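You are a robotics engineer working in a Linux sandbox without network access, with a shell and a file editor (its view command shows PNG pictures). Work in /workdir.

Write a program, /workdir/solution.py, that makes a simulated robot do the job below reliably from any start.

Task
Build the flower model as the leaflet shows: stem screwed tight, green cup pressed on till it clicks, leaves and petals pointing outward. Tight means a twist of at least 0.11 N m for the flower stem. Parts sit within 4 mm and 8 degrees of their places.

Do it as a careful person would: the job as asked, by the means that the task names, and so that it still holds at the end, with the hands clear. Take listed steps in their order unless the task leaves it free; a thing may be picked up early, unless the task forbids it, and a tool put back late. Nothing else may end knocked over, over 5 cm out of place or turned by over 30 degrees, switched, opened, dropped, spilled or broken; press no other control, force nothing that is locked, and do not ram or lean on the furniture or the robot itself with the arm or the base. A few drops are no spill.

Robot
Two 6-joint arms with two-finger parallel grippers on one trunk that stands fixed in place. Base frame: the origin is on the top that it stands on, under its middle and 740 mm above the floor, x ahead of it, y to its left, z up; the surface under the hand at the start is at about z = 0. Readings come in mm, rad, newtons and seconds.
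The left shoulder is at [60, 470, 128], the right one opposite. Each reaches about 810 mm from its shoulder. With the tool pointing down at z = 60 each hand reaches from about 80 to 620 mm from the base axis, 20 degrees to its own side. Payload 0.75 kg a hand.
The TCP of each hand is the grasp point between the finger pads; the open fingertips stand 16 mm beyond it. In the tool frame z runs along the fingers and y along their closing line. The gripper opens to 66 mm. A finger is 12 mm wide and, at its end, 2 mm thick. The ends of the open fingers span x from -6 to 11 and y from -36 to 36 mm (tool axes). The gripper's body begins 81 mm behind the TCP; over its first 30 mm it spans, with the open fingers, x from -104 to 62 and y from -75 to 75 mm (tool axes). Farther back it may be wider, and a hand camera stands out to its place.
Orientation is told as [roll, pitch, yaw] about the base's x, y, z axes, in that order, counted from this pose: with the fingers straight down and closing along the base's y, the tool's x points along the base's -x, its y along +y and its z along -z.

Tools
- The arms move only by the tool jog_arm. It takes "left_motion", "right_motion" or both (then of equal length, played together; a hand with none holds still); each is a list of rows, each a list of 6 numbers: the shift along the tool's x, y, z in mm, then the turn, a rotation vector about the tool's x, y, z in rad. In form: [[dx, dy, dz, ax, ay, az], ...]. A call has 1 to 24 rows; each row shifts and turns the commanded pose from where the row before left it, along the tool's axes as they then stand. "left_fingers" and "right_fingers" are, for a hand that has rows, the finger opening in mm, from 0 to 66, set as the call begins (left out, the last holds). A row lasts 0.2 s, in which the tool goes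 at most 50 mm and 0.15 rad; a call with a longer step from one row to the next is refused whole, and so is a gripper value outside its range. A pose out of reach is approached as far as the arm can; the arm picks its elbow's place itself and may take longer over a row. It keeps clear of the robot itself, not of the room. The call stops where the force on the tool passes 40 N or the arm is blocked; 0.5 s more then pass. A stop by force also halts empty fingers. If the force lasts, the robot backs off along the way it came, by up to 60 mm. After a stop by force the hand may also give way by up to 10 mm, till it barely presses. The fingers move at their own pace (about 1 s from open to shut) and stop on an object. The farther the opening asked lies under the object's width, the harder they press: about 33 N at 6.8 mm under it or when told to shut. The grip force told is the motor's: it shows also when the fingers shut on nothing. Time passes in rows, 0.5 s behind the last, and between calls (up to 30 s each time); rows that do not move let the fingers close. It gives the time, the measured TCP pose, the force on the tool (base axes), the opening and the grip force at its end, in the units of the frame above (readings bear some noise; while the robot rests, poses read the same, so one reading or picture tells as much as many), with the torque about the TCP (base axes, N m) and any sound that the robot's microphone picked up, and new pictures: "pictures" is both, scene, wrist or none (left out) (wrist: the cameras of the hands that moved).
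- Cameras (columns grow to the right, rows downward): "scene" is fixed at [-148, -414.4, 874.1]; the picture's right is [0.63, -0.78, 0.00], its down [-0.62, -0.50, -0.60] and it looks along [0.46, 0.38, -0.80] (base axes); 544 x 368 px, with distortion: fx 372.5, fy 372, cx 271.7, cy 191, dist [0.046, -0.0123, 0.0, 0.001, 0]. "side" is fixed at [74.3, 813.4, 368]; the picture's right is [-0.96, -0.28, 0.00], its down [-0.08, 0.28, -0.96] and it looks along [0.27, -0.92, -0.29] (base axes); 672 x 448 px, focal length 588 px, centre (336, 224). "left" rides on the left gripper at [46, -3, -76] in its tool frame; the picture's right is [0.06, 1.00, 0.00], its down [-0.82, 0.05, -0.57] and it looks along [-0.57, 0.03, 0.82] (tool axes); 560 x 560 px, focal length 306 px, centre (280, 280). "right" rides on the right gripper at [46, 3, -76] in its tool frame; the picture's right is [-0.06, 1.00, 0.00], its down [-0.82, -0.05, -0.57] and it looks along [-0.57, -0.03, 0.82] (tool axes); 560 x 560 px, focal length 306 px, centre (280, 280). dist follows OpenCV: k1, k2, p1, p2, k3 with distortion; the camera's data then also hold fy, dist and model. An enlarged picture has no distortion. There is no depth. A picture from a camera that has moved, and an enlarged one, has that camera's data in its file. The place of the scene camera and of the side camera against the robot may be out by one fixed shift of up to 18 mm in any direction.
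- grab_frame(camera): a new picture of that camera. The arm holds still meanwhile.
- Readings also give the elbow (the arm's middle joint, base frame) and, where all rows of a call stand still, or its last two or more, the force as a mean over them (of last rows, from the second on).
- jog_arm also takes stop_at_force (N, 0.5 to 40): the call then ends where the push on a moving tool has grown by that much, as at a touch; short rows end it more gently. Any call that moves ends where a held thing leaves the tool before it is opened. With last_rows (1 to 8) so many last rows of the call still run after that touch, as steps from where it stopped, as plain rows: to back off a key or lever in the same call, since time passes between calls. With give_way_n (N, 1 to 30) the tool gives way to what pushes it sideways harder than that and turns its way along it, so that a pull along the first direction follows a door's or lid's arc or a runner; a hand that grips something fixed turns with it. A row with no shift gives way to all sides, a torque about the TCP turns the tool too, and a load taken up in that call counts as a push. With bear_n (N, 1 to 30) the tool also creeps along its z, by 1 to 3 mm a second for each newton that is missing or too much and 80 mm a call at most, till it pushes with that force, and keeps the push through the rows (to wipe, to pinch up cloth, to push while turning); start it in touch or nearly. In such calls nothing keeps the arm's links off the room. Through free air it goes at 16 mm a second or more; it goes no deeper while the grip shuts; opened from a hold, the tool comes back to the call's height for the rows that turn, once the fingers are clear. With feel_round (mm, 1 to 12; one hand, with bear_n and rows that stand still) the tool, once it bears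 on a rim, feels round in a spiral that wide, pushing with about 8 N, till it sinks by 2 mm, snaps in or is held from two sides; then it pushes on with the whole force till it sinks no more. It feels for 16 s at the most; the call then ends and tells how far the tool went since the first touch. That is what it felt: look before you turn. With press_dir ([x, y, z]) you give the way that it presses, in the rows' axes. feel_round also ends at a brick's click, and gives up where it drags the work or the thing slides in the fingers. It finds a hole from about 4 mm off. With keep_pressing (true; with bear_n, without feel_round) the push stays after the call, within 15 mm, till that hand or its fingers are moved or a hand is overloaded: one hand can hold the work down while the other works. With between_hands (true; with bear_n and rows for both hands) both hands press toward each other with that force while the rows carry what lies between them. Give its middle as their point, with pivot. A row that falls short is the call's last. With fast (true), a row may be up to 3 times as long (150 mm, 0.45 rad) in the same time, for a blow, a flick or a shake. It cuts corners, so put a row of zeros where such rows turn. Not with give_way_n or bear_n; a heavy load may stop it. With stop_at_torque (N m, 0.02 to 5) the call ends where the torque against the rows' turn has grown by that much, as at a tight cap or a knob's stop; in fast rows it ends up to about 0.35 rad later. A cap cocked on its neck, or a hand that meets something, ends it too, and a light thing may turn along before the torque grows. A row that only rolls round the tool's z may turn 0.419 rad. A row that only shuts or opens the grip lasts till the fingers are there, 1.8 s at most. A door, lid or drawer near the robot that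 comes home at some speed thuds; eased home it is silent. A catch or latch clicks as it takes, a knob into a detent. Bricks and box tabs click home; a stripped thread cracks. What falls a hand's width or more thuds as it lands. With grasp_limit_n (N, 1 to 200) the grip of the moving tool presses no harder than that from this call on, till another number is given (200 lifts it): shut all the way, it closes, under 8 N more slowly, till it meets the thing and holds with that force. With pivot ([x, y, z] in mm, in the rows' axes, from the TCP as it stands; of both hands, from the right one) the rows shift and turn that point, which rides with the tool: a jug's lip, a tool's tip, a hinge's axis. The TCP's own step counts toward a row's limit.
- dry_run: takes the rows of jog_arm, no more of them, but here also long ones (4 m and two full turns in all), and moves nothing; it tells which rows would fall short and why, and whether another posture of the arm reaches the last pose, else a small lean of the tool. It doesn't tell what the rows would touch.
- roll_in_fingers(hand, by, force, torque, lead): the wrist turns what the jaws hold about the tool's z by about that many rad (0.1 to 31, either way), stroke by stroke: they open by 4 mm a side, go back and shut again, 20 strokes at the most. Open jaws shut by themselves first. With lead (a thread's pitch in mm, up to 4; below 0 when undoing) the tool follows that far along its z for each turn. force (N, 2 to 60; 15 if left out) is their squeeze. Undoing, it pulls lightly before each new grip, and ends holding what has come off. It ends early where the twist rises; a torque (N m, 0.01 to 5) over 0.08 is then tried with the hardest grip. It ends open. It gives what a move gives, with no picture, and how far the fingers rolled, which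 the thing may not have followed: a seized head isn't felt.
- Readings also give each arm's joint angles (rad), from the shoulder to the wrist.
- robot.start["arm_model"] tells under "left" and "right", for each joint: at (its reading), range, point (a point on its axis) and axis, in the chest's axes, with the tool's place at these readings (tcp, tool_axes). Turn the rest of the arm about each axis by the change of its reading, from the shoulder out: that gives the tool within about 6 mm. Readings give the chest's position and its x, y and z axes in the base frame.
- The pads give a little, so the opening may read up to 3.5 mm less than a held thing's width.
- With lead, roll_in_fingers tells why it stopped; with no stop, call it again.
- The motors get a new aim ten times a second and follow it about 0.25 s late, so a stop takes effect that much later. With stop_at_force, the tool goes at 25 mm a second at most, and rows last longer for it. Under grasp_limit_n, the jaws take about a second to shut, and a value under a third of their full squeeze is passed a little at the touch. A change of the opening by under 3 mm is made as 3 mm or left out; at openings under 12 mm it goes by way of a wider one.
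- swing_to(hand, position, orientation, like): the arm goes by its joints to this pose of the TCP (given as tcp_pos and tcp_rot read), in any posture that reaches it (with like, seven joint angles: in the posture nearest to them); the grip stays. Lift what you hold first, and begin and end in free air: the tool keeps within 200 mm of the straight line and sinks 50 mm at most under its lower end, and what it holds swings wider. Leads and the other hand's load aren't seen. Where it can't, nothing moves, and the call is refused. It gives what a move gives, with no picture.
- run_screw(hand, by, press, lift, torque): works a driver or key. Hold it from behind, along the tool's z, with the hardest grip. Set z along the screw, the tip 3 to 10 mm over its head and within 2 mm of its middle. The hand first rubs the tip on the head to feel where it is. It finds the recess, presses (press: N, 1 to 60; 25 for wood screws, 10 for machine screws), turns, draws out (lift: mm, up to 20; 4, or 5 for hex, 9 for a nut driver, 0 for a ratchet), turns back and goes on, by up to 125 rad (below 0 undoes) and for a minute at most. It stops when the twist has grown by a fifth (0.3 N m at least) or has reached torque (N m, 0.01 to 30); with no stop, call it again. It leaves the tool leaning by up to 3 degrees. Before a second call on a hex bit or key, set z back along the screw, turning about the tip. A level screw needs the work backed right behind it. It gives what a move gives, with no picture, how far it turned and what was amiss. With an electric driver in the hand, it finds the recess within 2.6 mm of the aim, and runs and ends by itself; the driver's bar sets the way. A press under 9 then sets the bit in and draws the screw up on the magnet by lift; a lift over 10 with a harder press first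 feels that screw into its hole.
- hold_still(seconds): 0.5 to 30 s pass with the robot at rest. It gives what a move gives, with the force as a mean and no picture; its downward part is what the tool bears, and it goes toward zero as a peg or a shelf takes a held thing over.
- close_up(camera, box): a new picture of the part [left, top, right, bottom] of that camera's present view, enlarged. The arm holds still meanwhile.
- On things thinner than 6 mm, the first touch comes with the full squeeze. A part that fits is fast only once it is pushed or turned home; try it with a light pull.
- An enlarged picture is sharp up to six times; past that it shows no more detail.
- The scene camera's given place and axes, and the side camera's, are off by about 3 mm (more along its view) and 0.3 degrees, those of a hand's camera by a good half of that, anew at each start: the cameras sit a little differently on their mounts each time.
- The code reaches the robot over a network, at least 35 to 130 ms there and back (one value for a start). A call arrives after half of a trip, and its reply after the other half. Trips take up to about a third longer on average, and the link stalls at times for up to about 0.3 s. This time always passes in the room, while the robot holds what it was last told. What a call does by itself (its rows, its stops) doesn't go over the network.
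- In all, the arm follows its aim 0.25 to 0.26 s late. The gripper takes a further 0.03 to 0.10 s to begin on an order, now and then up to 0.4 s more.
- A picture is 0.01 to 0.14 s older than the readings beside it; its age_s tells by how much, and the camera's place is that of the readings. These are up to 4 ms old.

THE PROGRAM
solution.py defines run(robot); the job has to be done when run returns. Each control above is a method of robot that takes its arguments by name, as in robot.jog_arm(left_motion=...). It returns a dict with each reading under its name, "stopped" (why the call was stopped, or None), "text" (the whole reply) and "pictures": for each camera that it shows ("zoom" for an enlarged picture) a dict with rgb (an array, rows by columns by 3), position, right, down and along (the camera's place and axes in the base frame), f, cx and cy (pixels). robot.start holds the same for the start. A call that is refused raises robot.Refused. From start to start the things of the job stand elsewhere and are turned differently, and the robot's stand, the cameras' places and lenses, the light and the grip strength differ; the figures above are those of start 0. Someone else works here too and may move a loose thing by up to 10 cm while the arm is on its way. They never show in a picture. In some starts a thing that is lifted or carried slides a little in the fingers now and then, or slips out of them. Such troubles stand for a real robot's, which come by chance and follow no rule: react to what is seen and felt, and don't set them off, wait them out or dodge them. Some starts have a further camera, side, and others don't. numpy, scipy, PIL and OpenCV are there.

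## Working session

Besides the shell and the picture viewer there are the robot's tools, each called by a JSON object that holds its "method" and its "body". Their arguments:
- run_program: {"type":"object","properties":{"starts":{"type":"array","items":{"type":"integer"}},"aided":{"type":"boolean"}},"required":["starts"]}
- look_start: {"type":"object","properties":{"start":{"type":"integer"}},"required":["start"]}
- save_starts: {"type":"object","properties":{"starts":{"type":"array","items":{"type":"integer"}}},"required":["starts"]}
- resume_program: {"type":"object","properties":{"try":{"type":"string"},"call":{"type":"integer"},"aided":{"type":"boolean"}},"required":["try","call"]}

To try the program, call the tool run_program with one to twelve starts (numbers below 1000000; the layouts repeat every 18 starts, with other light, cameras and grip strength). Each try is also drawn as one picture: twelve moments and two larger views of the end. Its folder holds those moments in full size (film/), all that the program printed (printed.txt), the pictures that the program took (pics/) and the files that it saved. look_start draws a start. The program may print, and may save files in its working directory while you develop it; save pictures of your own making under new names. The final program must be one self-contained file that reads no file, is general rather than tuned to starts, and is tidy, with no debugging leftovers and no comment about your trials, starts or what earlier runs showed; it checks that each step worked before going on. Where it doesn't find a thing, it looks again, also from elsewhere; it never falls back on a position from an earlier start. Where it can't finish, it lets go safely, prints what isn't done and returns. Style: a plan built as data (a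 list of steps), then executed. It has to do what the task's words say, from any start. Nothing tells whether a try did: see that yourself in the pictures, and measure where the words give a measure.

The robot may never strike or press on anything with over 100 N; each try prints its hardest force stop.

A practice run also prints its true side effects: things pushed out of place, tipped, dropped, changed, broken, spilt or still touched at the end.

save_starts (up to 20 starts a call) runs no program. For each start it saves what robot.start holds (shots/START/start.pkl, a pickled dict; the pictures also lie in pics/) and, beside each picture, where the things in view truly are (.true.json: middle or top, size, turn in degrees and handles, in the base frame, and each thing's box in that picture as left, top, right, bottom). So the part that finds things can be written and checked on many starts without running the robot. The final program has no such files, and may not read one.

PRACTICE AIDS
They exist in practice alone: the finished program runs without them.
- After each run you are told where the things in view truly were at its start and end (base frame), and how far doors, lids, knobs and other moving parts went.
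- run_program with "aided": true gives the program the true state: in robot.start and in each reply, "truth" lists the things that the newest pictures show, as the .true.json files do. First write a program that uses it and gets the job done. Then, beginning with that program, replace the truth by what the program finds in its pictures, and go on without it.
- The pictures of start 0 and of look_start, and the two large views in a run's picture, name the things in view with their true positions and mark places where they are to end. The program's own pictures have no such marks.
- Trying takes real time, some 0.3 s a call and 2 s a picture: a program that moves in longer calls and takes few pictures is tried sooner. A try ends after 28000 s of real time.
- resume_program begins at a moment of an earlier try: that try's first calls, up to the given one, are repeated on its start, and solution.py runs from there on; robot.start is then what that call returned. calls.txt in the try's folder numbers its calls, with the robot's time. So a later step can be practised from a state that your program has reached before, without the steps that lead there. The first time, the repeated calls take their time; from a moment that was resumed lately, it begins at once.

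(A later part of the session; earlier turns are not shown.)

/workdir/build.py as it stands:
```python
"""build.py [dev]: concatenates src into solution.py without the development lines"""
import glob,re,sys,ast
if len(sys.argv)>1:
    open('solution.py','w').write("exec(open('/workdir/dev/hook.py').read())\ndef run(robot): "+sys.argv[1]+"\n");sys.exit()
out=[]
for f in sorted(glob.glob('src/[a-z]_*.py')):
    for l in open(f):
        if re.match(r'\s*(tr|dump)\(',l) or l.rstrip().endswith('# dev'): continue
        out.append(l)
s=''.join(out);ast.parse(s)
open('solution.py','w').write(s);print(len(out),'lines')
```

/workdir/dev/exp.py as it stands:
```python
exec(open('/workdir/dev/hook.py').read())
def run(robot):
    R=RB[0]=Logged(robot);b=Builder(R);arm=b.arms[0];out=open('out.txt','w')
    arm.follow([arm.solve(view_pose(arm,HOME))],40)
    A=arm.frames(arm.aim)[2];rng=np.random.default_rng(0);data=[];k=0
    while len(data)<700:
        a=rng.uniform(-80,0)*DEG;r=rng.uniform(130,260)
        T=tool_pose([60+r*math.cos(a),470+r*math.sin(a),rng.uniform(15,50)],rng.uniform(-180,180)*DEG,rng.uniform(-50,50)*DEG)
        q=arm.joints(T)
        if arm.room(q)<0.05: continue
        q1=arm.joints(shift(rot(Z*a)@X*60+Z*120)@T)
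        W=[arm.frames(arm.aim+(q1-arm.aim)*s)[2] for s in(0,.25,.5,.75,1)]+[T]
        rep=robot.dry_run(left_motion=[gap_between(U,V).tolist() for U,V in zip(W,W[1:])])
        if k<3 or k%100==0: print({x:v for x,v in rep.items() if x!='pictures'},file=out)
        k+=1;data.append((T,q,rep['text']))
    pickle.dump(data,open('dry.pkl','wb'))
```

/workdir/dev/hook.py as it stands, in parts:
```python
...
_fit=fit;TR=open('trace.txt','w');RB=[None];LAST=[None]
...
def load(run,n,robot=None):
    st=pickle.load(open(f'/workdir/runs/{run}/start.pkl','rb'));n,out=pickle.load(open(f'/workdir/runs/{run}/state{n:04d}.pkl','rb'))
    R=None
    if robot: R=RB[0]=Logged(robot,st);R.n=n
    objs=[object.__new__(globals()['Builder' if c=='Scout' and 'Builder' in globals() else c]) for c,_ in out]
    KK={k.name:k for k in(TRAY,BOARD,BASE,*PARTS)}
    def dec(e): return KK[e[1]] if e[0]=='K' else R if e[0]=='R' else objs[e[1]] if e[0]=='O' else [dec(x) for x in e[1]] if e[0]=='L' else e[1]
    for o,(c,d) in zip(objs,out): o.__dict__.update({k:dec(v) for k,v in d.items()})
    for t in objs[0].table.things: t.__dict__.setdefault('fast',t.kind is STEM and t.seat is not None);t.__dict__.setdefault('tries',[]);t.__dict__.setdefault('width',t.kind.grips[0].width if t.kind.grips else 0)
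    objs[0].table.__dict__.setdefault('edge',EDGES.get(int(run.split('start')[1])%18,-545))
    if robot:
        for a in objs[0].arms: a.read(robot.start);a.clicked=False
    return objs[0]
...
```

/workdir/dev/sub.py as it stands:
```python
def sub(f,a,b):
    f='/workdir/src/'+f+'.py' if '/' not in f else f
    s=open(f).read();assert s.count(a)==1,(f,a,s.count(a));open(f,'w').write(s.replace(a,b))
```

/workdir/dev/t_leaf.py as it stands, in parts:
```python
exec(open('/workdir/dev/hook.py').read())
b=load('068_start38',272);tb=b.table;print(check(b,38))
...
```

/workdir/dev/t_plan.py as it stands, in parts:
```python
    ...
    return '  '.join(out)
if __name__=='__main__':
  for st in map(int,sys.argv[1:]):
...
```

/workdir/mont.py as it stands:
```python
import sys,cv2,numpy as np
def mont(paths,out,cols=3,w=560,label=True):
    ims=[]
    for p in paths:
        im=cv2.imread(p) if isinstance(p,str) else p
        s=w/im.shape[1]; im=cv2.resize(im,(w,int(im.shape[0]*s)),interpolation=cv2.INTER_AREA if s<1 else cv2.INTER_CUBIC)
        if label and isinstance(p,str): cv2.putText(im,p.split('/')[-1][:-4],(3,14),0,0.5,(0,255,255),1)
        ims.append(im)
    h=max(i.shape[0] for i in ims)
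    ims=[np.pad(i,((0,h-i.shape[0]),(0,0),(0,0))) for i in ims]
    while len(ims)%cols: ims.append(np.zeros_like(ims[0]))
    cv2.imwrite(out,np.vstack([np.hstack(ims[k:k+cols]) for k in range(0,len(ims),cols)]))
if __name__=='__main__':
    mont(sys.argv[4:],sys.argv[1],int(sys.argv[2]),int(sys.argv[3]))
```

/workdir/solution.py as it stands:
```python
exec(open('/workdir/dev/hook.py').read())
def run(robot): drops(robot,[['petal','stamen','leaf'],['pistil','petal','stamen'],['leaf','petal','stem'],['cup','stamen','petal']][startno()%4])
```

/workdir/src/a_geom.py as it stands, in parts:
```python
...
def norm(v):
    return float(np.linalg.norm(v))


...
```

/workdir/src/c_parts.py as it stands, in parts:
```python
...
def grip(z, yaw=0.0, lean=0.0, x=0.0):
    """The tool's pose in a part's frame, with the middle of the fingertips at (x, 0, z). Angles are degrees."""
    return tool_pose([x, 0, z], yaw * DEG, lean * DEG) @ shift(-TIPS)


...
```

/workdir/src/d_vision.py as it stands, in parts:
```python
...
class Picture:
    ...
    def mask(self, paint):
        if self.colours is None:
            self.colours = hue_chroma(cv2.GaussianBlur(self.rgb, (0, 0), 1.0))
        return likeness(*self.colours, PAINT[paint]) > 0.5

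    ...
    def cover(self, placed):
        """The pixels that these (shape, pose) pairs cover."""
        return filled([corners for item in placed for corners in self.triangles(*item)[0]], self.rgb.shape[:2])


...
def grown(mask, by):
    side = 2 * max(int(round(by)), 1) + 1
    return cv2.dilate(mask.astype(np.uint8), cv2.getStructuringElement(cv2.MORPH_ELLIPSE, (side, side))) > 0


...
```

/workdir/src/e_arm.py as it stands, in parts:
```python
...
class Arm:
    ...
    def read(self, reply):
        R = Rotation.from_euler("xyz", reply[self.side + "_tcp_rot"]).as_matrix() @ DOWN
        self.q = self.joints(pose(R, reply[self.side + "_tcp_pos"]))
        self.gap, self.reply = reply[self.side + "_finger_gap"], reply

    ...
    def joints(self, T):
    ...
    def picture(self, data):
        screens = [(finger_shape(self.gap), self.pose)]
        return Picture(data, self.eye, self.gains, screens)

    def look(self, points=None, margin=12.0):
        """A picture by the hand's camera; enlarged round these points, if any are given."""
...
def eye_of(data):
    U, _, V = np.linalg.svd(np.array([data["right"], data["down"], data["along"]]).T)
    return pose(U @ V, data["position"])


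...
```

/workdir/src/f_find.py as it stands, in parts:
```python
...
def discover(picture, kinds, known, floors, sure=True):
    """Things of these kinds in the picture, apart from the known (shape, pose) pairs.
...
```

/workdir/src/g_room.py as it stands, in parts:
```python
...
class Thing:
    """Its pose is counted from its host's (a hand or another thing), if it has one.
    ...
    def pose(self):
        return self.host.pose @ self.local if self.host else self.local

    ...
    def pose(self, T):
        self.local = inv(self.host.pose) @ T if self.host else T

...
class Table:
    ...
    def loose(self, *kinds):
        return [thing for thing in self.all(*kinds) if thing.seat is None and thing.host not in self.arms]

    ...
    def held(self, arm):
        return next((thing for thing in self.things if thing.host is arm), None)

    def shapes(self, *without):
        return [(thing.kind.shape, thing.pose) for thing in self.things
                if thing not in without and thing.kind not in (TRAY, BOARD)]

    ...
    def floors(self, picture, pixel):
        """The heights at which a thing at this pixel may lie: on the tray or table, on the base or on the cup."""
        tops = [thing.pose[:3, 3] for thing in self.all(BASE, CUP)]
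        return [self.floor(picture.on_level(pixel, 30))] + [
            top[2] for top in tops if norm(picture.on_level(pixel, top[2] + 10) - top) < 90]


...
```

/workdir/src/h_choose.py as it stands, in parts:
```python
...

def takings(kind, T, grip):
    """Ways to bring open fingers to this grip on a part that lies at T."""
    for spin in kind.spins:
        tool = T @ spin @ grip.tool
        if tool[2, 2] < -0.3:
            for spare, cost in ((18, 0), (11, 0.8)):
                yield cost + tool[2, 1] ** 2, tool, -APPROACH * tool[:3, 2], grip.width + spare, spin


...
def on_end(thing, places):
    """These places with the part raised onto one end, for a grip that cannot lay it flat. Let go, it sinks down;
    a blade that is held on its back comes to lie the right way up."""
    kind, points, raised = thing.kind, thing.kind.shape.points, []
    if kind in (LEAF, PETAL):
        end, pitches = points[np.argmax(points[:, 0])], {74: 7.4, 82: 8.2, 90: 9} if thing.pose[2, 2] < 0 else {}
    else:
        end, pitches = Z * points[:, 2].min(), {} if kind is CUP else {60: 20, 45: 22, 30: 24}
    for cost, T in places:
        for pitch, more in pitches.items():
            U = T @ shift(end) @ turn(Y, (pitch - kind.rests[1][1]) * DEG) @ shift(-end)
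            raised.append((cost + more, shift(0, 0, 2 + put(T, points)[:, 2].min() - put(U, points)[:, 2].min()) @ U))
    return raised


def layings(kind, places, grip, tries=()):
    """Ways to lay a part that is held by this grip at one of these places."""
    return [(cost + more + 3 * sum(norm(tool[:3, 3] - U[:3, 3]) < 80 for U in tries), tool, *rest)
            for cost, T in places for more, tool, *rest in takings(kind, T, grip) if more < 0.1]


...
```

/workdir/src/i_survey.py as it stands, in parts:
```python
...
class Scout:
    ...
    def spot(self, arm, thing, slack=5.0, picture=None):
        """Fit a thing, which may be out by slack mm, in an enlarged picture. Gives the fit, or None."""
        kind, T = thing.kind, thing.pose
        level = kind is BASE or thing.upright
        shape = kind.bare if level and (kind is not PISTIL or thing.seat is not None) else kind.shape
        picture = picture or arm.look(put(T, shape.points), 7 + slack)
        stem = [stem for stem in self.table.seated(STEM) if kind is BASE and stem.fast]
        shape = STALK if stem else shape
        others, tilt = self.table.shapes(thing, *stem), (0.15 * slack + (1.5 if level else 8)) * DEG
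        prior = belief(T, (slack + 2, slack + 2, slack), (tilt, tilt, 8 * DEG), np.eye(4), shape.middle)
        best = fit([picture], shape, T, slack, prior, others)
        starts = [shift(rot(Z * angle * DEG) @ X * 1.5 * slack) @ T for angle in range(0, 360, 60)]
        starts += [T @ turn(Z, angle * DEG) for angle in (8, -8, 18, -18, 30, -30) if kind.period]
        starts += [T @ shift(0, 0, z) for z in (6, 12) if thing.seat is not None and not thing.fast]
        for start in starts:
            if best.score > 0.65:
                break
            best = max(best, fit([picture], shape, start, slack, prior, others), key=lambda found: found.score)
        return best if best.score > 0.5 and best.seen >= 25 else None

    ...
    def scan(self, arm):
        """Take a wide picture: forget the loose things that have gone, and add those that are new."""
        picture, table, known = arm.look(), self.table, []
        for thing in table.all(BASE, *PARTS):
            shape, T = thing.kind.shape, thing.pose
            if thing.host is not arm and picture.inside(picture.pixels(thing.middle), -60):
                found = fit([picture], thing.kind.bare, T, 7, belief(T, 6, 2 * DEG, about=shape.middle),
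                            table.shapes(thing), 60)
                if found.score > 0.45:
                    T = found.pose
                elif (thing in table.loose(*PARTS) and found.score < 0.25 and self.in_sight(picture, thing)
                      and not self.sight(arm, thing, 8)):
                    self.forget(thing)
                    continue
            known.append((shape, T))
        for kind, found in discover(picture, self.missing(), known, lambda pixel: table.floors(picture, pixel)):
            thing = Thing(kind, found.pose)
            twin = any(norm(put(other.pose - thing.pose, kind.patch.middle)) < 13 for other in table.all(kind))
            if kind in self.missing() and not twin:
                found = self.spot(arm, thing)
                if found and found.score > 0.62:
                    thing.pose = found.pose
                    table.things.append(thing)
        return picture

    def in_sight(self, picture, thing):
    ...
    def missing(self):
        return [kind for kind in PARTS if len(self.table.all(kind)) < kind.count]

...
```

View /workdir/v/a.png

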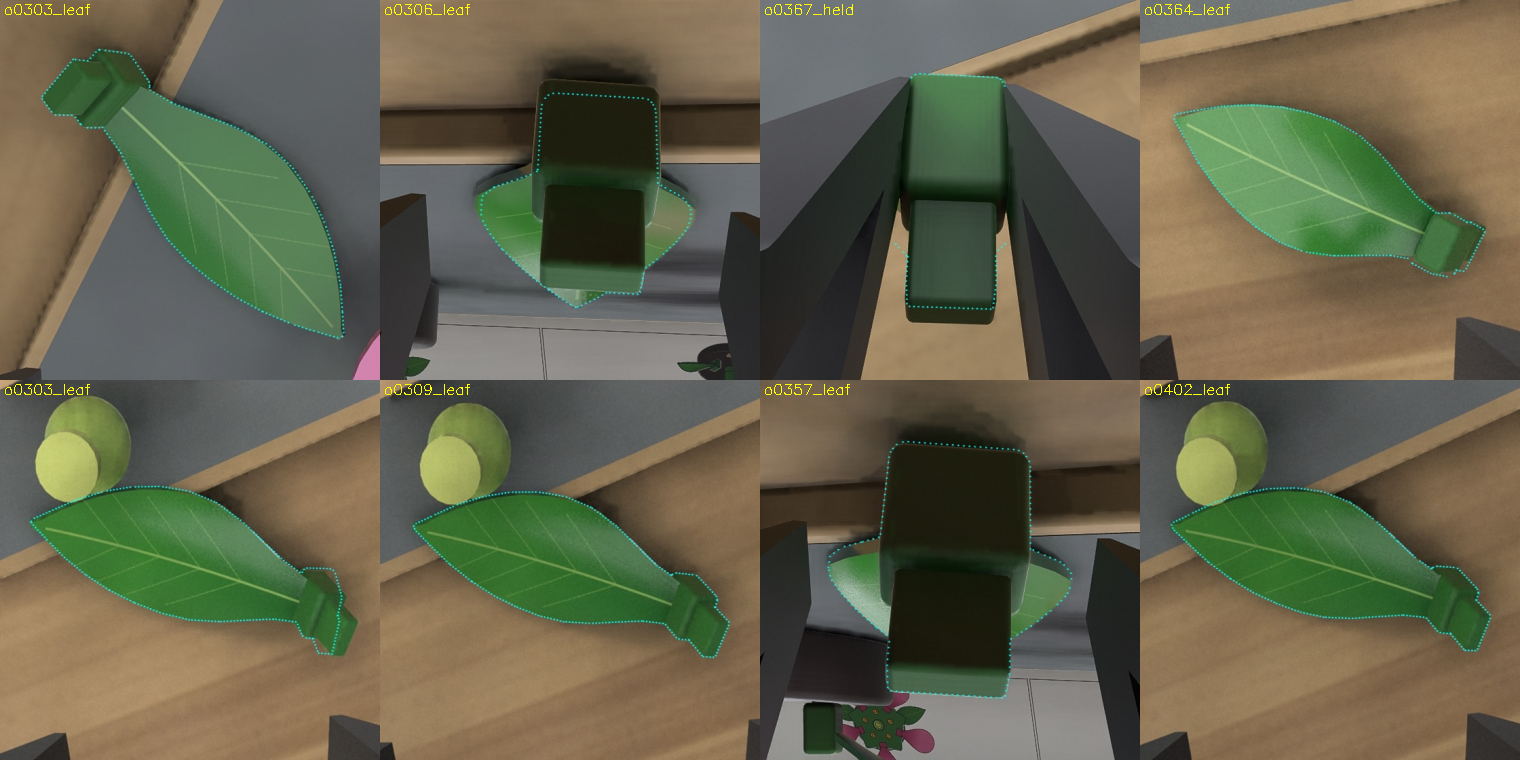

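```bash
cd /workdir && ls dev; cat dev/off.py | cut -c1-220; sed -n '/def picture/,/^class Bearings/p' src/e_arm.py; sed -n '/^class Picture/,/def pixels/p' src/d_vision.py; grep -n grab_frame runs/075_start78/calls.log | awk -F'[: ]' '$2>295 && $2<370 {printf "%s ",$2}'; ls runs/075_start78/pics | grep -E "t.png" | tr '\n' ' '
```

```text
__pycache__
cupm.py
env.py
err0.pkl
err13.pkl
err7.pkl
exp.py
exp_old.py
hook.py
ins.sh
k.pkl
last.sh
leaf.pkl
lg.py
m_base.py
m_base2.py
m_col.py
m_cov.py
m_cup.py
m_err.py
m_err2.py
m_final.py
m_fing.py
m_foot.py
m_fr.py
m_gap.py
m_k.py
m_k2.py
m_lag.py
m_lay.py
m_leaflet.py
m_multi.py
m_multi2.py
m_petal.py
m_rest.py
m_rest2.py
m_rests.py
m_sc.py
m_slide.py
m_tray.py
m_tray2.py
off.py
petal.pkl
petal2.pkl
shapes0.py
st_cal.pkl
st_leaf.pkl
st_stem.pkl
sub.py
sum.sh
survey
t_find.py
t_hand.py
t_leaf.py
t_leafclear.py
t_plan.py
t_stamen.py
t_stamen2.py
t_stamen3.py
tw.sh
views
vis.py
x_twist.py
xlib.py
exec(open('/workdir/dev/exp.py').read())
sys.path.insert(0,'/workdir')
from mont import mont
class Fake: pass
def truth(start,name):
    th={}
    for f in glob.glob(f'/workdir/shots/{start%18}/pics/*.true.json'):
        for t in json.load(open(f))['things']: th[(t['name'],tuple(t['centre']))]=t
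    return [t for t in th.values() if name in t['name']]
def loadsurvey(st):
    r=Fake();r.start=pickle.load(open(f'/workdir/shots/{st%18}/start.pkl','rb'));A={s:Arm(r,s) for s in('left','right')}
    return A,pickle.load(open(f'/workdir/dev/survey/{st}.pkl','rb'))
def setview(A,v):
    a=A[v[0]];a.q,a.gap,a.mount=v[1:4];return a,a.picture(v[4])
def pic(path):
    j=json.load(open(path[:-4]+'.json'));j['rgb']=cv2.imread(path)[...,::-1].copy();p=Picture(j,eye_of(j));p.path=path;return p
src=open('/workdir/dev/vis.py').read();exec(src[src.index('def shapefit'):src.index('def multi')])
    def picture(self, data):
        screens = [(finger_shape(self.gap), self.pose)]
        return Picture(data, self.eye, self.gains, screens)

    def look(self, points=None, margin=12.0):
        """A picture by the hand's camera; enlarged round these points, if any are given."""
        if points is None:
            return self.picture(self.robot.grab_frame(camera=self.side)["pictures"][self.side])
        lens = self.robot.start["pictures"][self.side]
        size = lens["rgb"].shape[0]
        local = put(inv(self.eye), np.reshape(points, (-1, 3)))
        depth = np.maximum(local[:, 2:], 20)
        uv = np.clip([lens["cx"], lens["cy"]] + lens["f"] * local[:, :2] / depth, 0, size)
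        side = int(np.clip(np.ptp(uv, axis=0).max() + 2 * margin * lens["f"] / np.median(depth), size / 6, size))
        left, top = np.clip((uv.min(0) + uv.max(0) - side) / 2, 0, size - side).astype(int).tolist()
        reply = self.robot.close_up(camera=self.side, box=[left, top, left + side, top + side])
        return self.picture(reply["pictures"]["zoom"])

    def learn_camera(self, data):
        """The grey fingers show the camera's colour cast, and where it sits against them."""
        picture, T = self.picture(data), self.pose
        pixels = picture.rgb[~grown(~picture.cover(picture.screens), 12)]
        low, high = np.percentile(pixels.mean(1), [25, 70])
        grey = pixels[(pixels.mean(1) >= low) & (pixels.mean(1) <= high)].mean(0)
        self.gains = self.gains * np.clip(grey.mean() / grey * [0.985, 0.99, 1.025], 0.8, 1.25)
        picture = Picture(data, self.eye, self.gains)
        found = fit([picture], finger_shape(self.gap), T, 5, belief(T, 1.8, 0.15 * DEG, about=self.mount[:3, 3]))
        if found.score > 0.3:
            self.mount = inv(found.pose) @ self.eye


def eye_of(data):
    U, _, V = np.linalg.svd(np.array([data["right"], data["down"], data["along"]]).T)
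    return pose(U @ V, data["position"])


class Bearings:
class Picture:
    """A picture without distortion. Its eye is the camera's pose in the frame that fits work in."""

    def __init__(self, data, eye, gains=(1, 1, 1), screens=()):
        self.rgb = np.asarray(data["rgb"], np.float32) * np.asarray(gains, np.float32)
        self.f, self.centre = data["f"], np.array([data["cx"], data["cy"]])
        self.size = np.array(self.rgb.shape[1::-1])
        self.eye, self.screens = eye, list(screens)
        self.blurred, self.colours = {}, None

    def project(self, points):
        """Pixels of points that are given in the camera's frame."""
        return self.centre + self.f * points[..., :2] / np.maximum(points[..., 2:], 1.0)

    def pixels(self, points):
299 302 305 331 363 366 369 000_left.png 000_right.png 005_left.png 009_left.png 029_right.png 032_right.png 050_right.png 058_right.png 066_right.png 069_right.png 075_right.png 077_left.png 081_left.png 084_left.png 088_left.png 091_left.png 094_right.png 115_left.png 117_left.png 120_left.png 122_left.png 126_right.png 128_right.png 131_right.png 133_right.png 160_right.png 163_right.png 323_right.png 343_right.png 346_right.png 349_right.png 376_left.png 410_right.png 413_right.png 416_right.png 419_right.png 422_right.png 425_right.png 429_left.png 431_left.png 433_left.png 435_left.png 439_right.png 441_right.png 443_right.png 445_right.png 447_right.png 450_right.png 453_right.png 456_right.png 459_right.png 462_right.png 467_left.png 469_left.png 471_left.png 473_left.png 476_right.png 478_right.png 480_right.png 482_right.png 484_right.png 487_right.png 491_right.png 494_right.png 
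```

```bash
cd /tmp/w && cat > /workdir/dev/t_ident.py <<'EOF'
exec(open('/workdir/dev/hook.py').read())
def repic(run,n,name,gap=66):
    b=load(run,n);st=pickle.load(open(f'/workdir/runs/{run}/start.pkl','rb'));path=f'/workdir/runs/{run}/pics/{name}'
    side=name.split('_')[1];a=b.arms[side=='right'];j=json.load(open(path+'.json'));j['rgb']=cv2.imread(path+'.png')[...,::-1].copy()
    class R: start=st
    m0=Arm(R,side).mount;a.q=a.joints(eye_of(j)@inv(m0));a.gap=gap
    return b,a,a.picture(j)
if __name__=='__main__':
    b,a,p=repic('075_start78',367,'410_right',32);tb=b.table
    for t in tb.loose(LEAF): tb.things.remove(t)
    def fit(pictures,shape,T,*aa,**k):
        f=_fit(pictures,shape,T,*aa,**k);e=Rotation.from_matrix(T[:3,:3]).as_euler('xyz',True);e2=Rotation.from_matrix(f.pose[:3,:3]).as_euler('xyz',True)
        print(T[:3,3].round(),e.round(),'->',f.pose[:3,3].round(),e2.round(),'%.2f'%f.score,'low %.1f'%put(f.pose,shape.points)[:,2].min());return f
    print([(k.name,f.score) for k,f in discover(p,[LEAF],tb.shapes(),lambda px:tb.floors(p,px))])
    cv2.imwrite('/workdir/v/b.png',p.rgb[...,::-1])
EOF
python3 /workdir/dev/t_ident.py
```

```text
[  61. -204.   19.] [180. -24.  60.] -> [  70. -201.   43.] [-161.   -6.   52.] 0.94 low -1.7
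[('leaf', np.float64(0.9448691988651351))][ WARN:0@0.668] global loadsave.cpp:1063 imwrite_ Unsupported depth image for selected encoder is fallbacked to CV_8U.
```

```bash
cd /workdir && cat > /tmp/e.py <<'EOF'
exec(open('dev/sub.py').read())
sub('i_survey','''        for start in starts:
            if best.score > 0.65:
                break''','''        enough = 0.4 if T[2, 2] < -0.5 else 0.65  # a blade on its back is taken from its shady end
        for start in starts:
            if best.score > enough:
                break''')
sub('i_survey','''best.score > 0.5 and best.seen >= 25 else None''','''best.score > 0.77 * enough and best.seen >= 25 else None''')
sub('i_survey','''            thing = Thing(kind, found.pose)
            twin = any(norm(put(other.pose - thing.pose, kind.patch.middle)) < 13 for other in table.all(kind))
            if kind in self.missing() and not twin:
                found = self.spot(arm, thing)
                if found and found.score > 0.62:
                    thing.pose = found.pose
                    table.things.append(thing)
        return picture
''','''            twin = any(norm(put(other.pose - found.pose, kind.patch.middle)) < 13 for other in table.all(kind))
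            if kind in self.missing() and not twin:
                self.adopt(arm, Thing(kind, found.pose))
        return picture

    def adopt(self, arm, thing):
        """Add a new thing, if an enlarged picture bears it out. Only that tells a blade's face from its back."""
        kind, table = thing.kind, self.table
        picture = arm.look(put(thing.pose, kind.shape.points), 12)
        fits = list(filter(None, [self.spot(arm, thing, picture=picture)]))
        if kind in (LEAF, PETAL) and not any(found.score > 0.85 for found in fits):
            fits += [found for _, found in discover(picture, [kind], table.shapes(), lambda pixel: table.floors(picture, pixel))
                     if norm(put(found.pose, kind.shape.middle) - thing.middle) < 30]
        best = max(fits, key=lambda found: found.score, default=None)
        if best and best.score > 0.62:
            thing.pose = best.pose
            table.things.append(thing)
''')
sub('h_choose','''def takings(kind, T, grip):
    """Ways to bring open fingers to this grip on a part that lies at T."""
    for spin in kind.spins:
        tool = T @ spin @ grip.tool
        if tool[2, 2] < -0.3:''','''def takings(kind, T, grip, slope=0.3):
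    """Ways to bring open fingers to this grip on a part that lies at T. They point down by this slope at least."""
    for spin in kind.spins:
        tool = T @ spin @ grip.tool
        if tool[2, 2] < -slope:''')
sub('h_choose','''takings(kind, T, grip) if more < 0.1]''','''takings(kind, T, grip, 0) if more < 0.1]''')
sub('h_choose','''        end, pitches = points[np.argmax(points[:, 0])], {74: 7.4, 82: 8.2, 90: 9} if thing.pose[2, 2] < 0 else {}
''','''        end, more = points[np.argmax(points[:, 0])], 0 if thing.pose[2, 2] < 0 else 10
        pitches = {pitch: more + pitch / 10 + 25 * (pitch > 90) for pitch in (58, 66, 74, 82, 90, 140, 170)}
''')
EOF
python3 /tmp/e.py; sed -n '/^def on_end/,/^def layings/p' src/h_choose.py; awk '$1>=309' runs/075_start80/trace.txt | grep -E "TAKE|SETB|spot leaf|EXAM" | sed 's/  */ /g' | cut -c1-75 | awk 'NR<=12'; rm -f v/*; python3 mont.py v/a.png 2 600 runs/075_start73/film/11* runs/075_start81/film/11* ; python3 - <<'EOF'
import cv2
for k,r in enumerate(('075_start73','075_start81','075_start79')):
    im=cv2.imread(f'/workdir/runs/{r}/film.png');cv2.imwrite(f'/workdir/v/e{k}.png',im[600:,760:1160])
EOF
ls runs/075_start81/pics | grep -E "t.png" | awk -F_ '$1>760 && $1<830' | tr '\n' ' '; ls runs/075_start73/pics | grep -E "t.png" | awk -F_ '$1>1200 && $1<1400' | sort -n | head -8 | tr '\n' ' '
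```

```text
def on_end(thing, places):
    """These places with the part raised onto one end, for a grip that cannot lay it flat. Let go, it sinks down;
    a blade that is held on its back comes to lie the right way up."""
    kind, points, raised = thing.kind, thing.kind.shape.points, []
    if kind in (LEAF, PETAL):
        end, more = points[np.argmax(points[:, 0])], 0 if thing.pose[2, 2] < 0 else 10
        pitches = {pitch: more + pitch / 10 + 25 * (pitch > 90) for pitch in (58, 66, 74, 82, 90, 140, 170)}
    else:
        end, pitches = Z * points[:, 2].min(), {} if kind is CUP else {60: 20, 45: 22, 30: 24}
    for cost, T in places:
        for pitch, more in pitches.items():
            U = T @ shift(end) @ turn(Y, (pitch - kind.rests[1][1]) * DEG) @ shift(-end)
            raised.append((cost + more, shift(0, 0, 2 + put(T, points)[:, 2].min() - put(U, points)[:, 2].min()) @ U))
    return raised


def layings(kind, places, grip, tries=()):
309 fit spot leaf 0.94 225 [ 121.5 -239.1 20.7] tilt 153.5 d [-1.1 -1.5 1.5
309 SETBACK the leaf is not where it was
312 fit spot leaf 0.74 226 [ 119.4 -238.8 11.7] tilt 49.5 d [ 6. -4.6 -7.2]
315 fit spot leaf 0.28 222 [ 121.1 -236.4 13. ] tilt 46.2 d [2.1 1. 2.2] [-
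315 fit spot leaf 0.30 221 [ 127. -232.3 10.7] tilt 48.4 d [ 5.7 3.3 -1.4] 
315 fit spot leaf 0.31 222 [ 126.3 -230.9 10.4] tilt 49.2 d [ 1.4 -2.2 1. ]
318 fit spot leaf 0.93 226 [ 121. -238.7 20.4] tilt 153.4 d [-0. -1. 0.1] [
318 SETBACK the leaf is not where it was
321 fit spot leaf 0.74 228 [ 119.6 -238.5 12.7] tilt 49.7 d [ 3.5 -2.6 -4.4
324 fit spot leaf 0.27 222 [ 118.9 -239. 14.1] tilt 45.4 d [-1.1 1.1 0.3] [
324 fit spot leaf 0.29 221 [ 126.2 -234.5 12.4] tilt 49.9 d [ 2.9 3.2 -1.9]
327 fit spot leaf 0.75 226 [ 119. -238.1 12.3] tilt 49.1 d [ 2.8 -1.2 -3.3]
762_right.png 764_right.png 767_left.png 769_left.png 771_left.png 775_left.png 778_left.png 781_left.png 784_left.png 787_right.png 789_right.png 791_right.png 793_right.png 796_right.png 801_left.png 1214_left.png 1216_left.png 1218_left.png 1220_left.png 1222_left.png 1224_left.png 1226_left.png 1229_right.png 
```

```bash
cd /workdir && python3 build.py "go_on(robot,'075_start%d'%startno(),{72:300,78:360,80:299}[startno()],'leaf 2',1,6)"
```

```text
(no output)
```

{"method": "resume_program", "body": {"try": "075_start72", "call": 300}}

```text
start 72: the program ran to its end; ended at 589 s after 84 calls; force stops 0; side effects: none; picture: runs/076_start72/film.png
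truly, at the start (base frame, mm): flower model base middle [338.0, -11.0, 26.0], turned 87.0 degrees; model petal middle [213.0, 347.0, 5.0], turned 25.0 degrees; model petal middle [345.0, 284.0, 35.0], turned -90.0 degrees; model petal middle [430.0, 284.0, 35.0], turned -90.0 degrees; model petal middle [300.0, 164.0, 35.0], turned -90.0 degrees; model petal middle [390.0, 164.0, 35.0], turned -90.0 degrees; model leaf middle [460.0, -340.0, 41.0], turned -90.0 degrees; model leaf middle [341.0, -431.0, 3.0], turned -166.0 degrees; model stamen middle [253.0, -195.0, 44.0], turned -90.0 degrees; model stamen middle [253.0, -237.0, 44.0], turned -90.0 degrees; model stamen middle [253.0, -279.0, 44.0], turned -90.0 degrees; model stamen middle [253.0, -321.0, 44.0], turned -90.0 degrees; model stamen middle [253.0, -363.0, 44.0], turned -90.0 degrees; model pistil middle [278.0, -137.0, 47.0], turned 37.0 degrees; flower stem middle [305.0, -230.0, 67.0], turned -90.0 degrees; sepal cup middle [400.0, -195.0, 34.0], turned -90.0 degrees
truly, at the end (base frame, mm): flower model base middle [338.0, -11.0, 26.0], turned 87.0 degrees; model petal middle [213.0, 347.0, 5.0], turned 25.0 degrees; model petal middle [345.0, 284.0, 35.0], turned -90.0 degrees; model petal middle [430.0, 284.0, 35.0], turned -90.0 degrees; model petal middle [300.0, 164.0, 35.0], turned -90.0 degrees; model petal middle [390.0, 164.0, 35.0], turned -90.0 degrees; model leaf middle [371.0, 68.0, 50.0], turned 67.0 degrees; model leaf middle [363.0, -93.0, 50.0], turned -73.0 degrees; model stamen middle [253.0, -195.0, 44.0], turned -90.0 degrees; model stamen middle [253.0, -237.0, 44.0], turned -90.0 degrees; model stamen middle [253.0, -279.0, 44.0], turned -90.0 degrees; model stamen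 middle [253.0, -321.0, 44.0], turned -90.0 degrees; model stamen middle [253.0, -363.0, 44.0], turned -90.0 degrees; model pistil middle [278.0, -137.0, 47.0], turned 37.0 degrees; flower stem middle [338.0, -11.0, 91.0], turned -9.0 degrees; sepal cup middle [399.0, -195.0, 34.0], turned -90.0 degrees
```

{"method": "resume_program", "body": {"try": "075_start78", "call": 360}}

```text
start 78: the program ran to its end; ended at 684 s after 57 calls; force stops 0; side effects: none; picture: runs/077_start78/film.png
truly, at the start (base frame, mm): flower model base middle [224.0, 14.0, 26.0], turned 87.0 degrees; model petal middle [20.0, 270.0, 4.0], turned -89.0 degrees; model petal middle [228.0, 347.0, 13.0], turned -110.0 degrees; model petal middle [378.0, 303.0, 35.0], turned -90.0 degrees; model petal middle [249.0, 183.0, 35.0], turned -90.0 degrees; model petal middle [339.0, 183.0, 35.0], turned -90.0 degrees; model leaf middle [409.0, -322.0, 41.0], turned -90.0 degrees; model leaf middle [344.0, -322.0, 41.0], turned -90.0 degrees; model stamen middle [202.0, -176.0, 44.0], turned -90.0 degrees; model stamen middle [202.0, -218.0, 44.0], turned -90.0 degrees; model stamen middle [202.0, -260.0, 44.0], turned -90.0 degrees; model stamen middle [202.0, -302.0, 44.0], turned -90.0 degrees; model stamen middle [202.0, -344.0, 44.0], turned -90.0 degrees; model pistil middle [146.0, -268.0, 47.0], turned 33.0 degrees; flower stem middle [254.0, -211.0, 67.0], turned -90.0 degrees; sepal cup middle [348.0, -176.0, 34.0], turned -90.0 degrees
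truly, at the end (base frame, mm): flower model base middle [224.0, 13.0, 26.0], turned 87.0 degrees; model petal middle [20.0, 270.0, 4.0], turned -89.0 degrees; model petal middle [228.0, 347.0, 13.0], turned -110.0 degrees; model petal middle [378.0, 303.0, 35.0], turned -90.0 degrees; model petal middle [248.0, 183.0, 35.0], turned -90.0 degrees; model petal middle [338.0, 183.0, 35.0], turned -90.0 degrees; model leaf middle [257.0, 92.0, 50.0], turned 67.0 degrees; model leaf middle [248.0, -69.0, 50.0], turned -73.0 degrees; model stamen middle [202.0, -176.0, 44.0], turned -90.0 degrees; model stamen middle [202.0, -218.0, 44.0], turned -90.0 degrees; model stamen middle [202.0, -260.0, 44.0], turned -90.0 degrees; model stamen middle [202.0, -302.0, 44.0], turned -90.0 degrees; model stamen middle [202.0, -344.0, 44.0], turned -90.0 degrees; model pistil middle [146.0, -268.0, 47.0], turned 33.0 degrees; flower stem middle [224.0, 13.0, 91.0], turned 117.0 degrees; sepal cup middle [348.0, -176.0, 34.0], turned -90.0 degrees
```

{"method": "resume_program", "body": {"try": "075_start80", "call": 299}}

```text
start 80: the program ran to its end; ended at 548 s after 61 calls; force stops 0; side effects: none; picture: runs/078_start80/film.png
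truly, at the start (base frame, mm): flower model base middle [338.0, 14.0, 26.0], turned -179.0 degrees; model petal middle [244.0, 300.0, 35.0], turned -90.0 degrees; model petal middle [199.0, 155.0, 8.0], turned -4.0 degrees; model petal middle [493.0, 365.0, 4.0], turned 142.0 degrees; model petal middle [284.0, 180.0, 35.0], turned -90.0 degrees; model petal middle [374.0, 180.0, 35.0], turned -90.0 degrees; model leaf middle [444.0, -324.0, 41.0], turned -90.0 degrees; model leaf middle [379.0, -324.0, 41.0], turned -90.0 degrees; model stamen middle [237.0, -179.0, 44.0], turned -90.0 degrees; model stamen middle [237.0, -221.0, 44.0], turned -90.0 degrees; model stamen middle [237.0, -263.0, 44.0], turned -90.0 degrees; model stamen middle [237.0, -305.0, 44.0], turned -90.0 degrees; model stamen middle [237.0, -347.0, 44.0], turned -90.0 degrees; model pistil middle [199.0, -183.0, 47.0], turned 52.0 degrees; flower stem middle [289.0, -214.0, 67.0], turned -90.0 degrees; sepal cup middle [384.0, -179.0, 34.0], turned -90.0 degrees
truly, at the end (base frame, mm): flower model base middle [338.0, 13.0, 26.0], turned -180.0 degrees; model petal middle [245.0, 300.0, 35.0], turned -90.0 degrees; model petal middle [199.0, 155.0, 8.0], turned -4.0 degrees; model petal middle [493.0, 365.0, 4.0], turned 142.0 degrees; model petal middle [285.0, 180.0, 35.0], turned -90.0 degrees; model petal middle [375.0, 180.0, 35.0], turned -90.0 degrees; model leaf middle [418.0, 43.0, 50.0], turned 20.0 degrees; model leaf middle [257.0, 43.0, 50.0], turned 160.0 degrees; model stamen middle [237.0, -179.0, 44.0], turned -90.0 degrees; model stamen middle [237.0, -221.0, 44.0], turned -90.0 degrees; model stamen middle [237.0, -263.0, 44.0], turned -90.0 degrees; model stamen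 middle [237.0, -305.0, 44.0], turned -90.0 degrees; model stamen middle [237.0, -347.0, 44.0], turned -90.0 degrees; model pistil middle [202.0, -184.0, 47.0], turned 58.0 degrees; flower stem middle [338.0, 13.0, 91.0], turned -101.0 degrees; sepal cup middle [384.0, -179.0, 34.0], turned -90.0 degrees
```

```bash
cd /workdir && rm -f v/*; awk '$1>=682 && $1<=700' runs/075_start81/trace.txt | sed 's/  */ /g' | cut -c1-90 | head; ls runs/075_start81/pics | grep -E "t.png" | awk -F_ '$1>715 && $1<762' | tr '\n' ' '; ls runs/075_start79/pics | grep -E "t.png" | awk -F_ '$1>380 && $1<450' | tr '\n' ' '; grep -m1 -A4 DROPPED runs/075_start79/trace.txt | cut -c1-100; f() { ls runs/$1/pics/*t.png | awk -F/ -v a=$2 '{split($4,x,"_"); if (x[1]+0>a) print x[1]+0, $0}' | sort -n | head -$3 | cut -d' ' -f2; }; python3 mont.py v/a.png 4 390 $(f 075_start81 725 3) $(f 075_start73 1226 3) runs/075_start79/film/11*  $(f 075_start79 400 1)
```

```text
682 DROPPED stamen [347. 134. 255.]
682 SETBACK the left arm was stopped: the held thing left the tool
682 STATE setback
716_left.png 738_left.png 741_left.png 745_left.png 747_left.png 749_left.png 751_left.png 753_left.png 756_right.png 758_right.png 760_right.png 383_left.png 385_left.png 388_right.png 390_right.png 392_right.png 395_right.png 398_right.png 401_right.png 404_left.png 406_left.png 408_left.png 412_left.png 415_left.png 418_left.png 421_left.png 424_right.png 427_right.png 429_right.png 431_right.png 433_right.png 436_left.png 438_left.png 440_left.png 442_left.png 444_left.png 448_right.png 311 DROPPED cup [296. -42. 192.]
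311 SETBACK the right arm was stopped: the held thing left the tool
311 STATE setback
432 SETBACK no cup is to be seen
432 STATE setback
```

View /workdir/v/a.png

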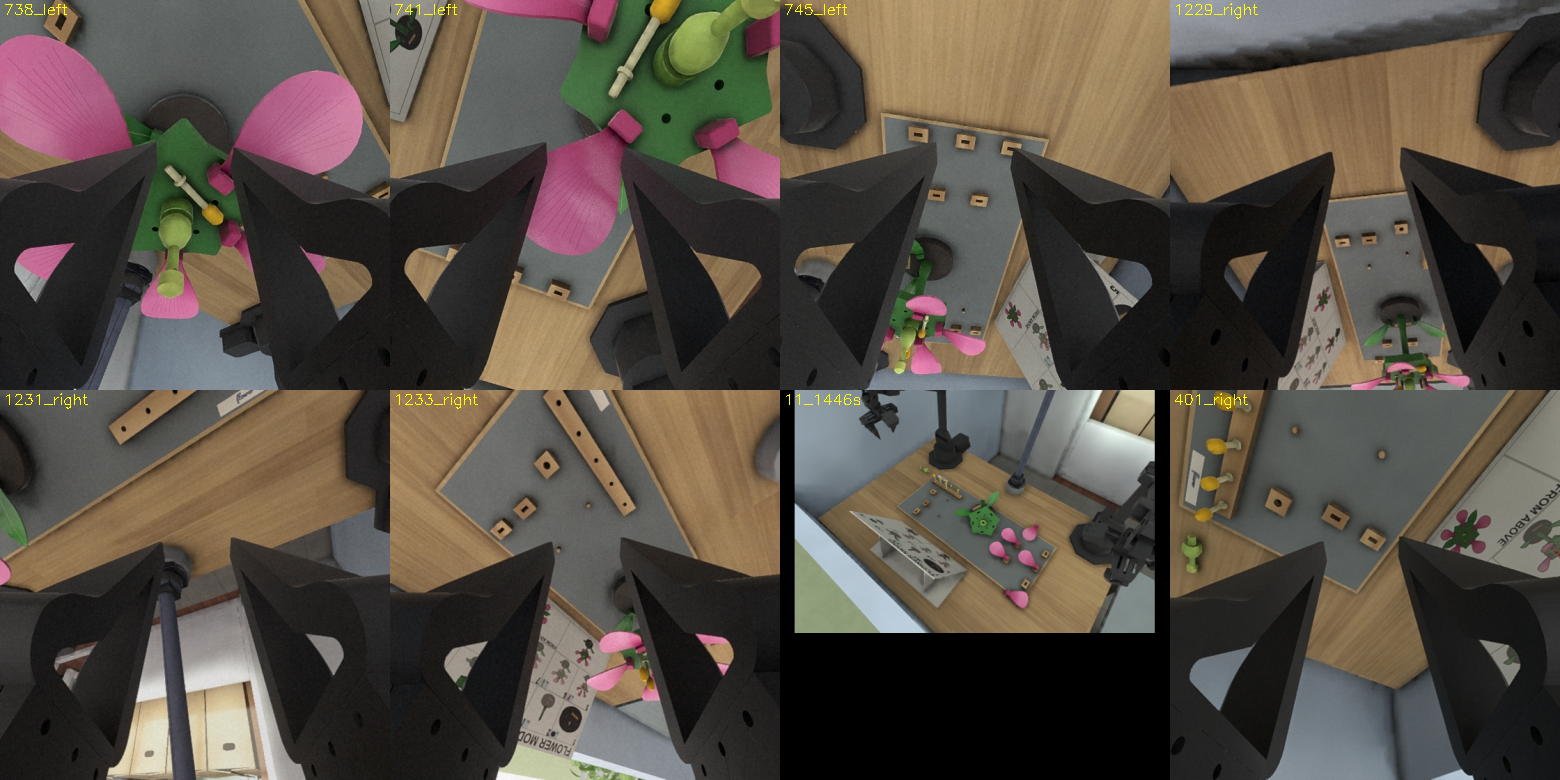

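```bash
cd /tmp/w && cat > /workdir/dev/t_ident2.py <<'EOF'
exec(open('/workdir/dev/t_ident.py').read().split("if __name__")[0])
b,a,p=repic('075_start81',682,'738_left',34);tb=b.table;tb.things.remove(tb.held(a))
def fit(pictures,shape,T,*aa,**k):
    f=_fit(pictures,shape,T,*aa,**k);e=Rotation.from_matrix(T[:3,:3]).as_euler('xyz',True)
    print(T[:3,3].round(),(T[:3,2]).round(1),'->',f.pose[:3,3].round(),f.pose[:3,2].round(1),'%.2f'%f.score,f.seen);return f
print([(k.name,f.score) for k,f in discover(p,[STAMEN],tb.shapes(),lambda px:(print(px,tb.floors(p,px)),tb.floors(p,px))[1])])
hid=grown(p.cover(p.screens+tb.shapes()),p.f/100);im=p.rgb[...,::-1].clip(0,255).astype(np.uint8).copy();im[hid]=im[hid]//2+np.uint8([100,0,0]);im[p.mask('yellow')>0]=(0,0,255)
cv2.imwrite('/workdir/v/b.png',im[100:420,120:440].repeat(2,0).repeat(2,1))
EOF
python3 /workdir/dev/t_ident2.py 2>&1 | tail -22
```

```text
[]
```

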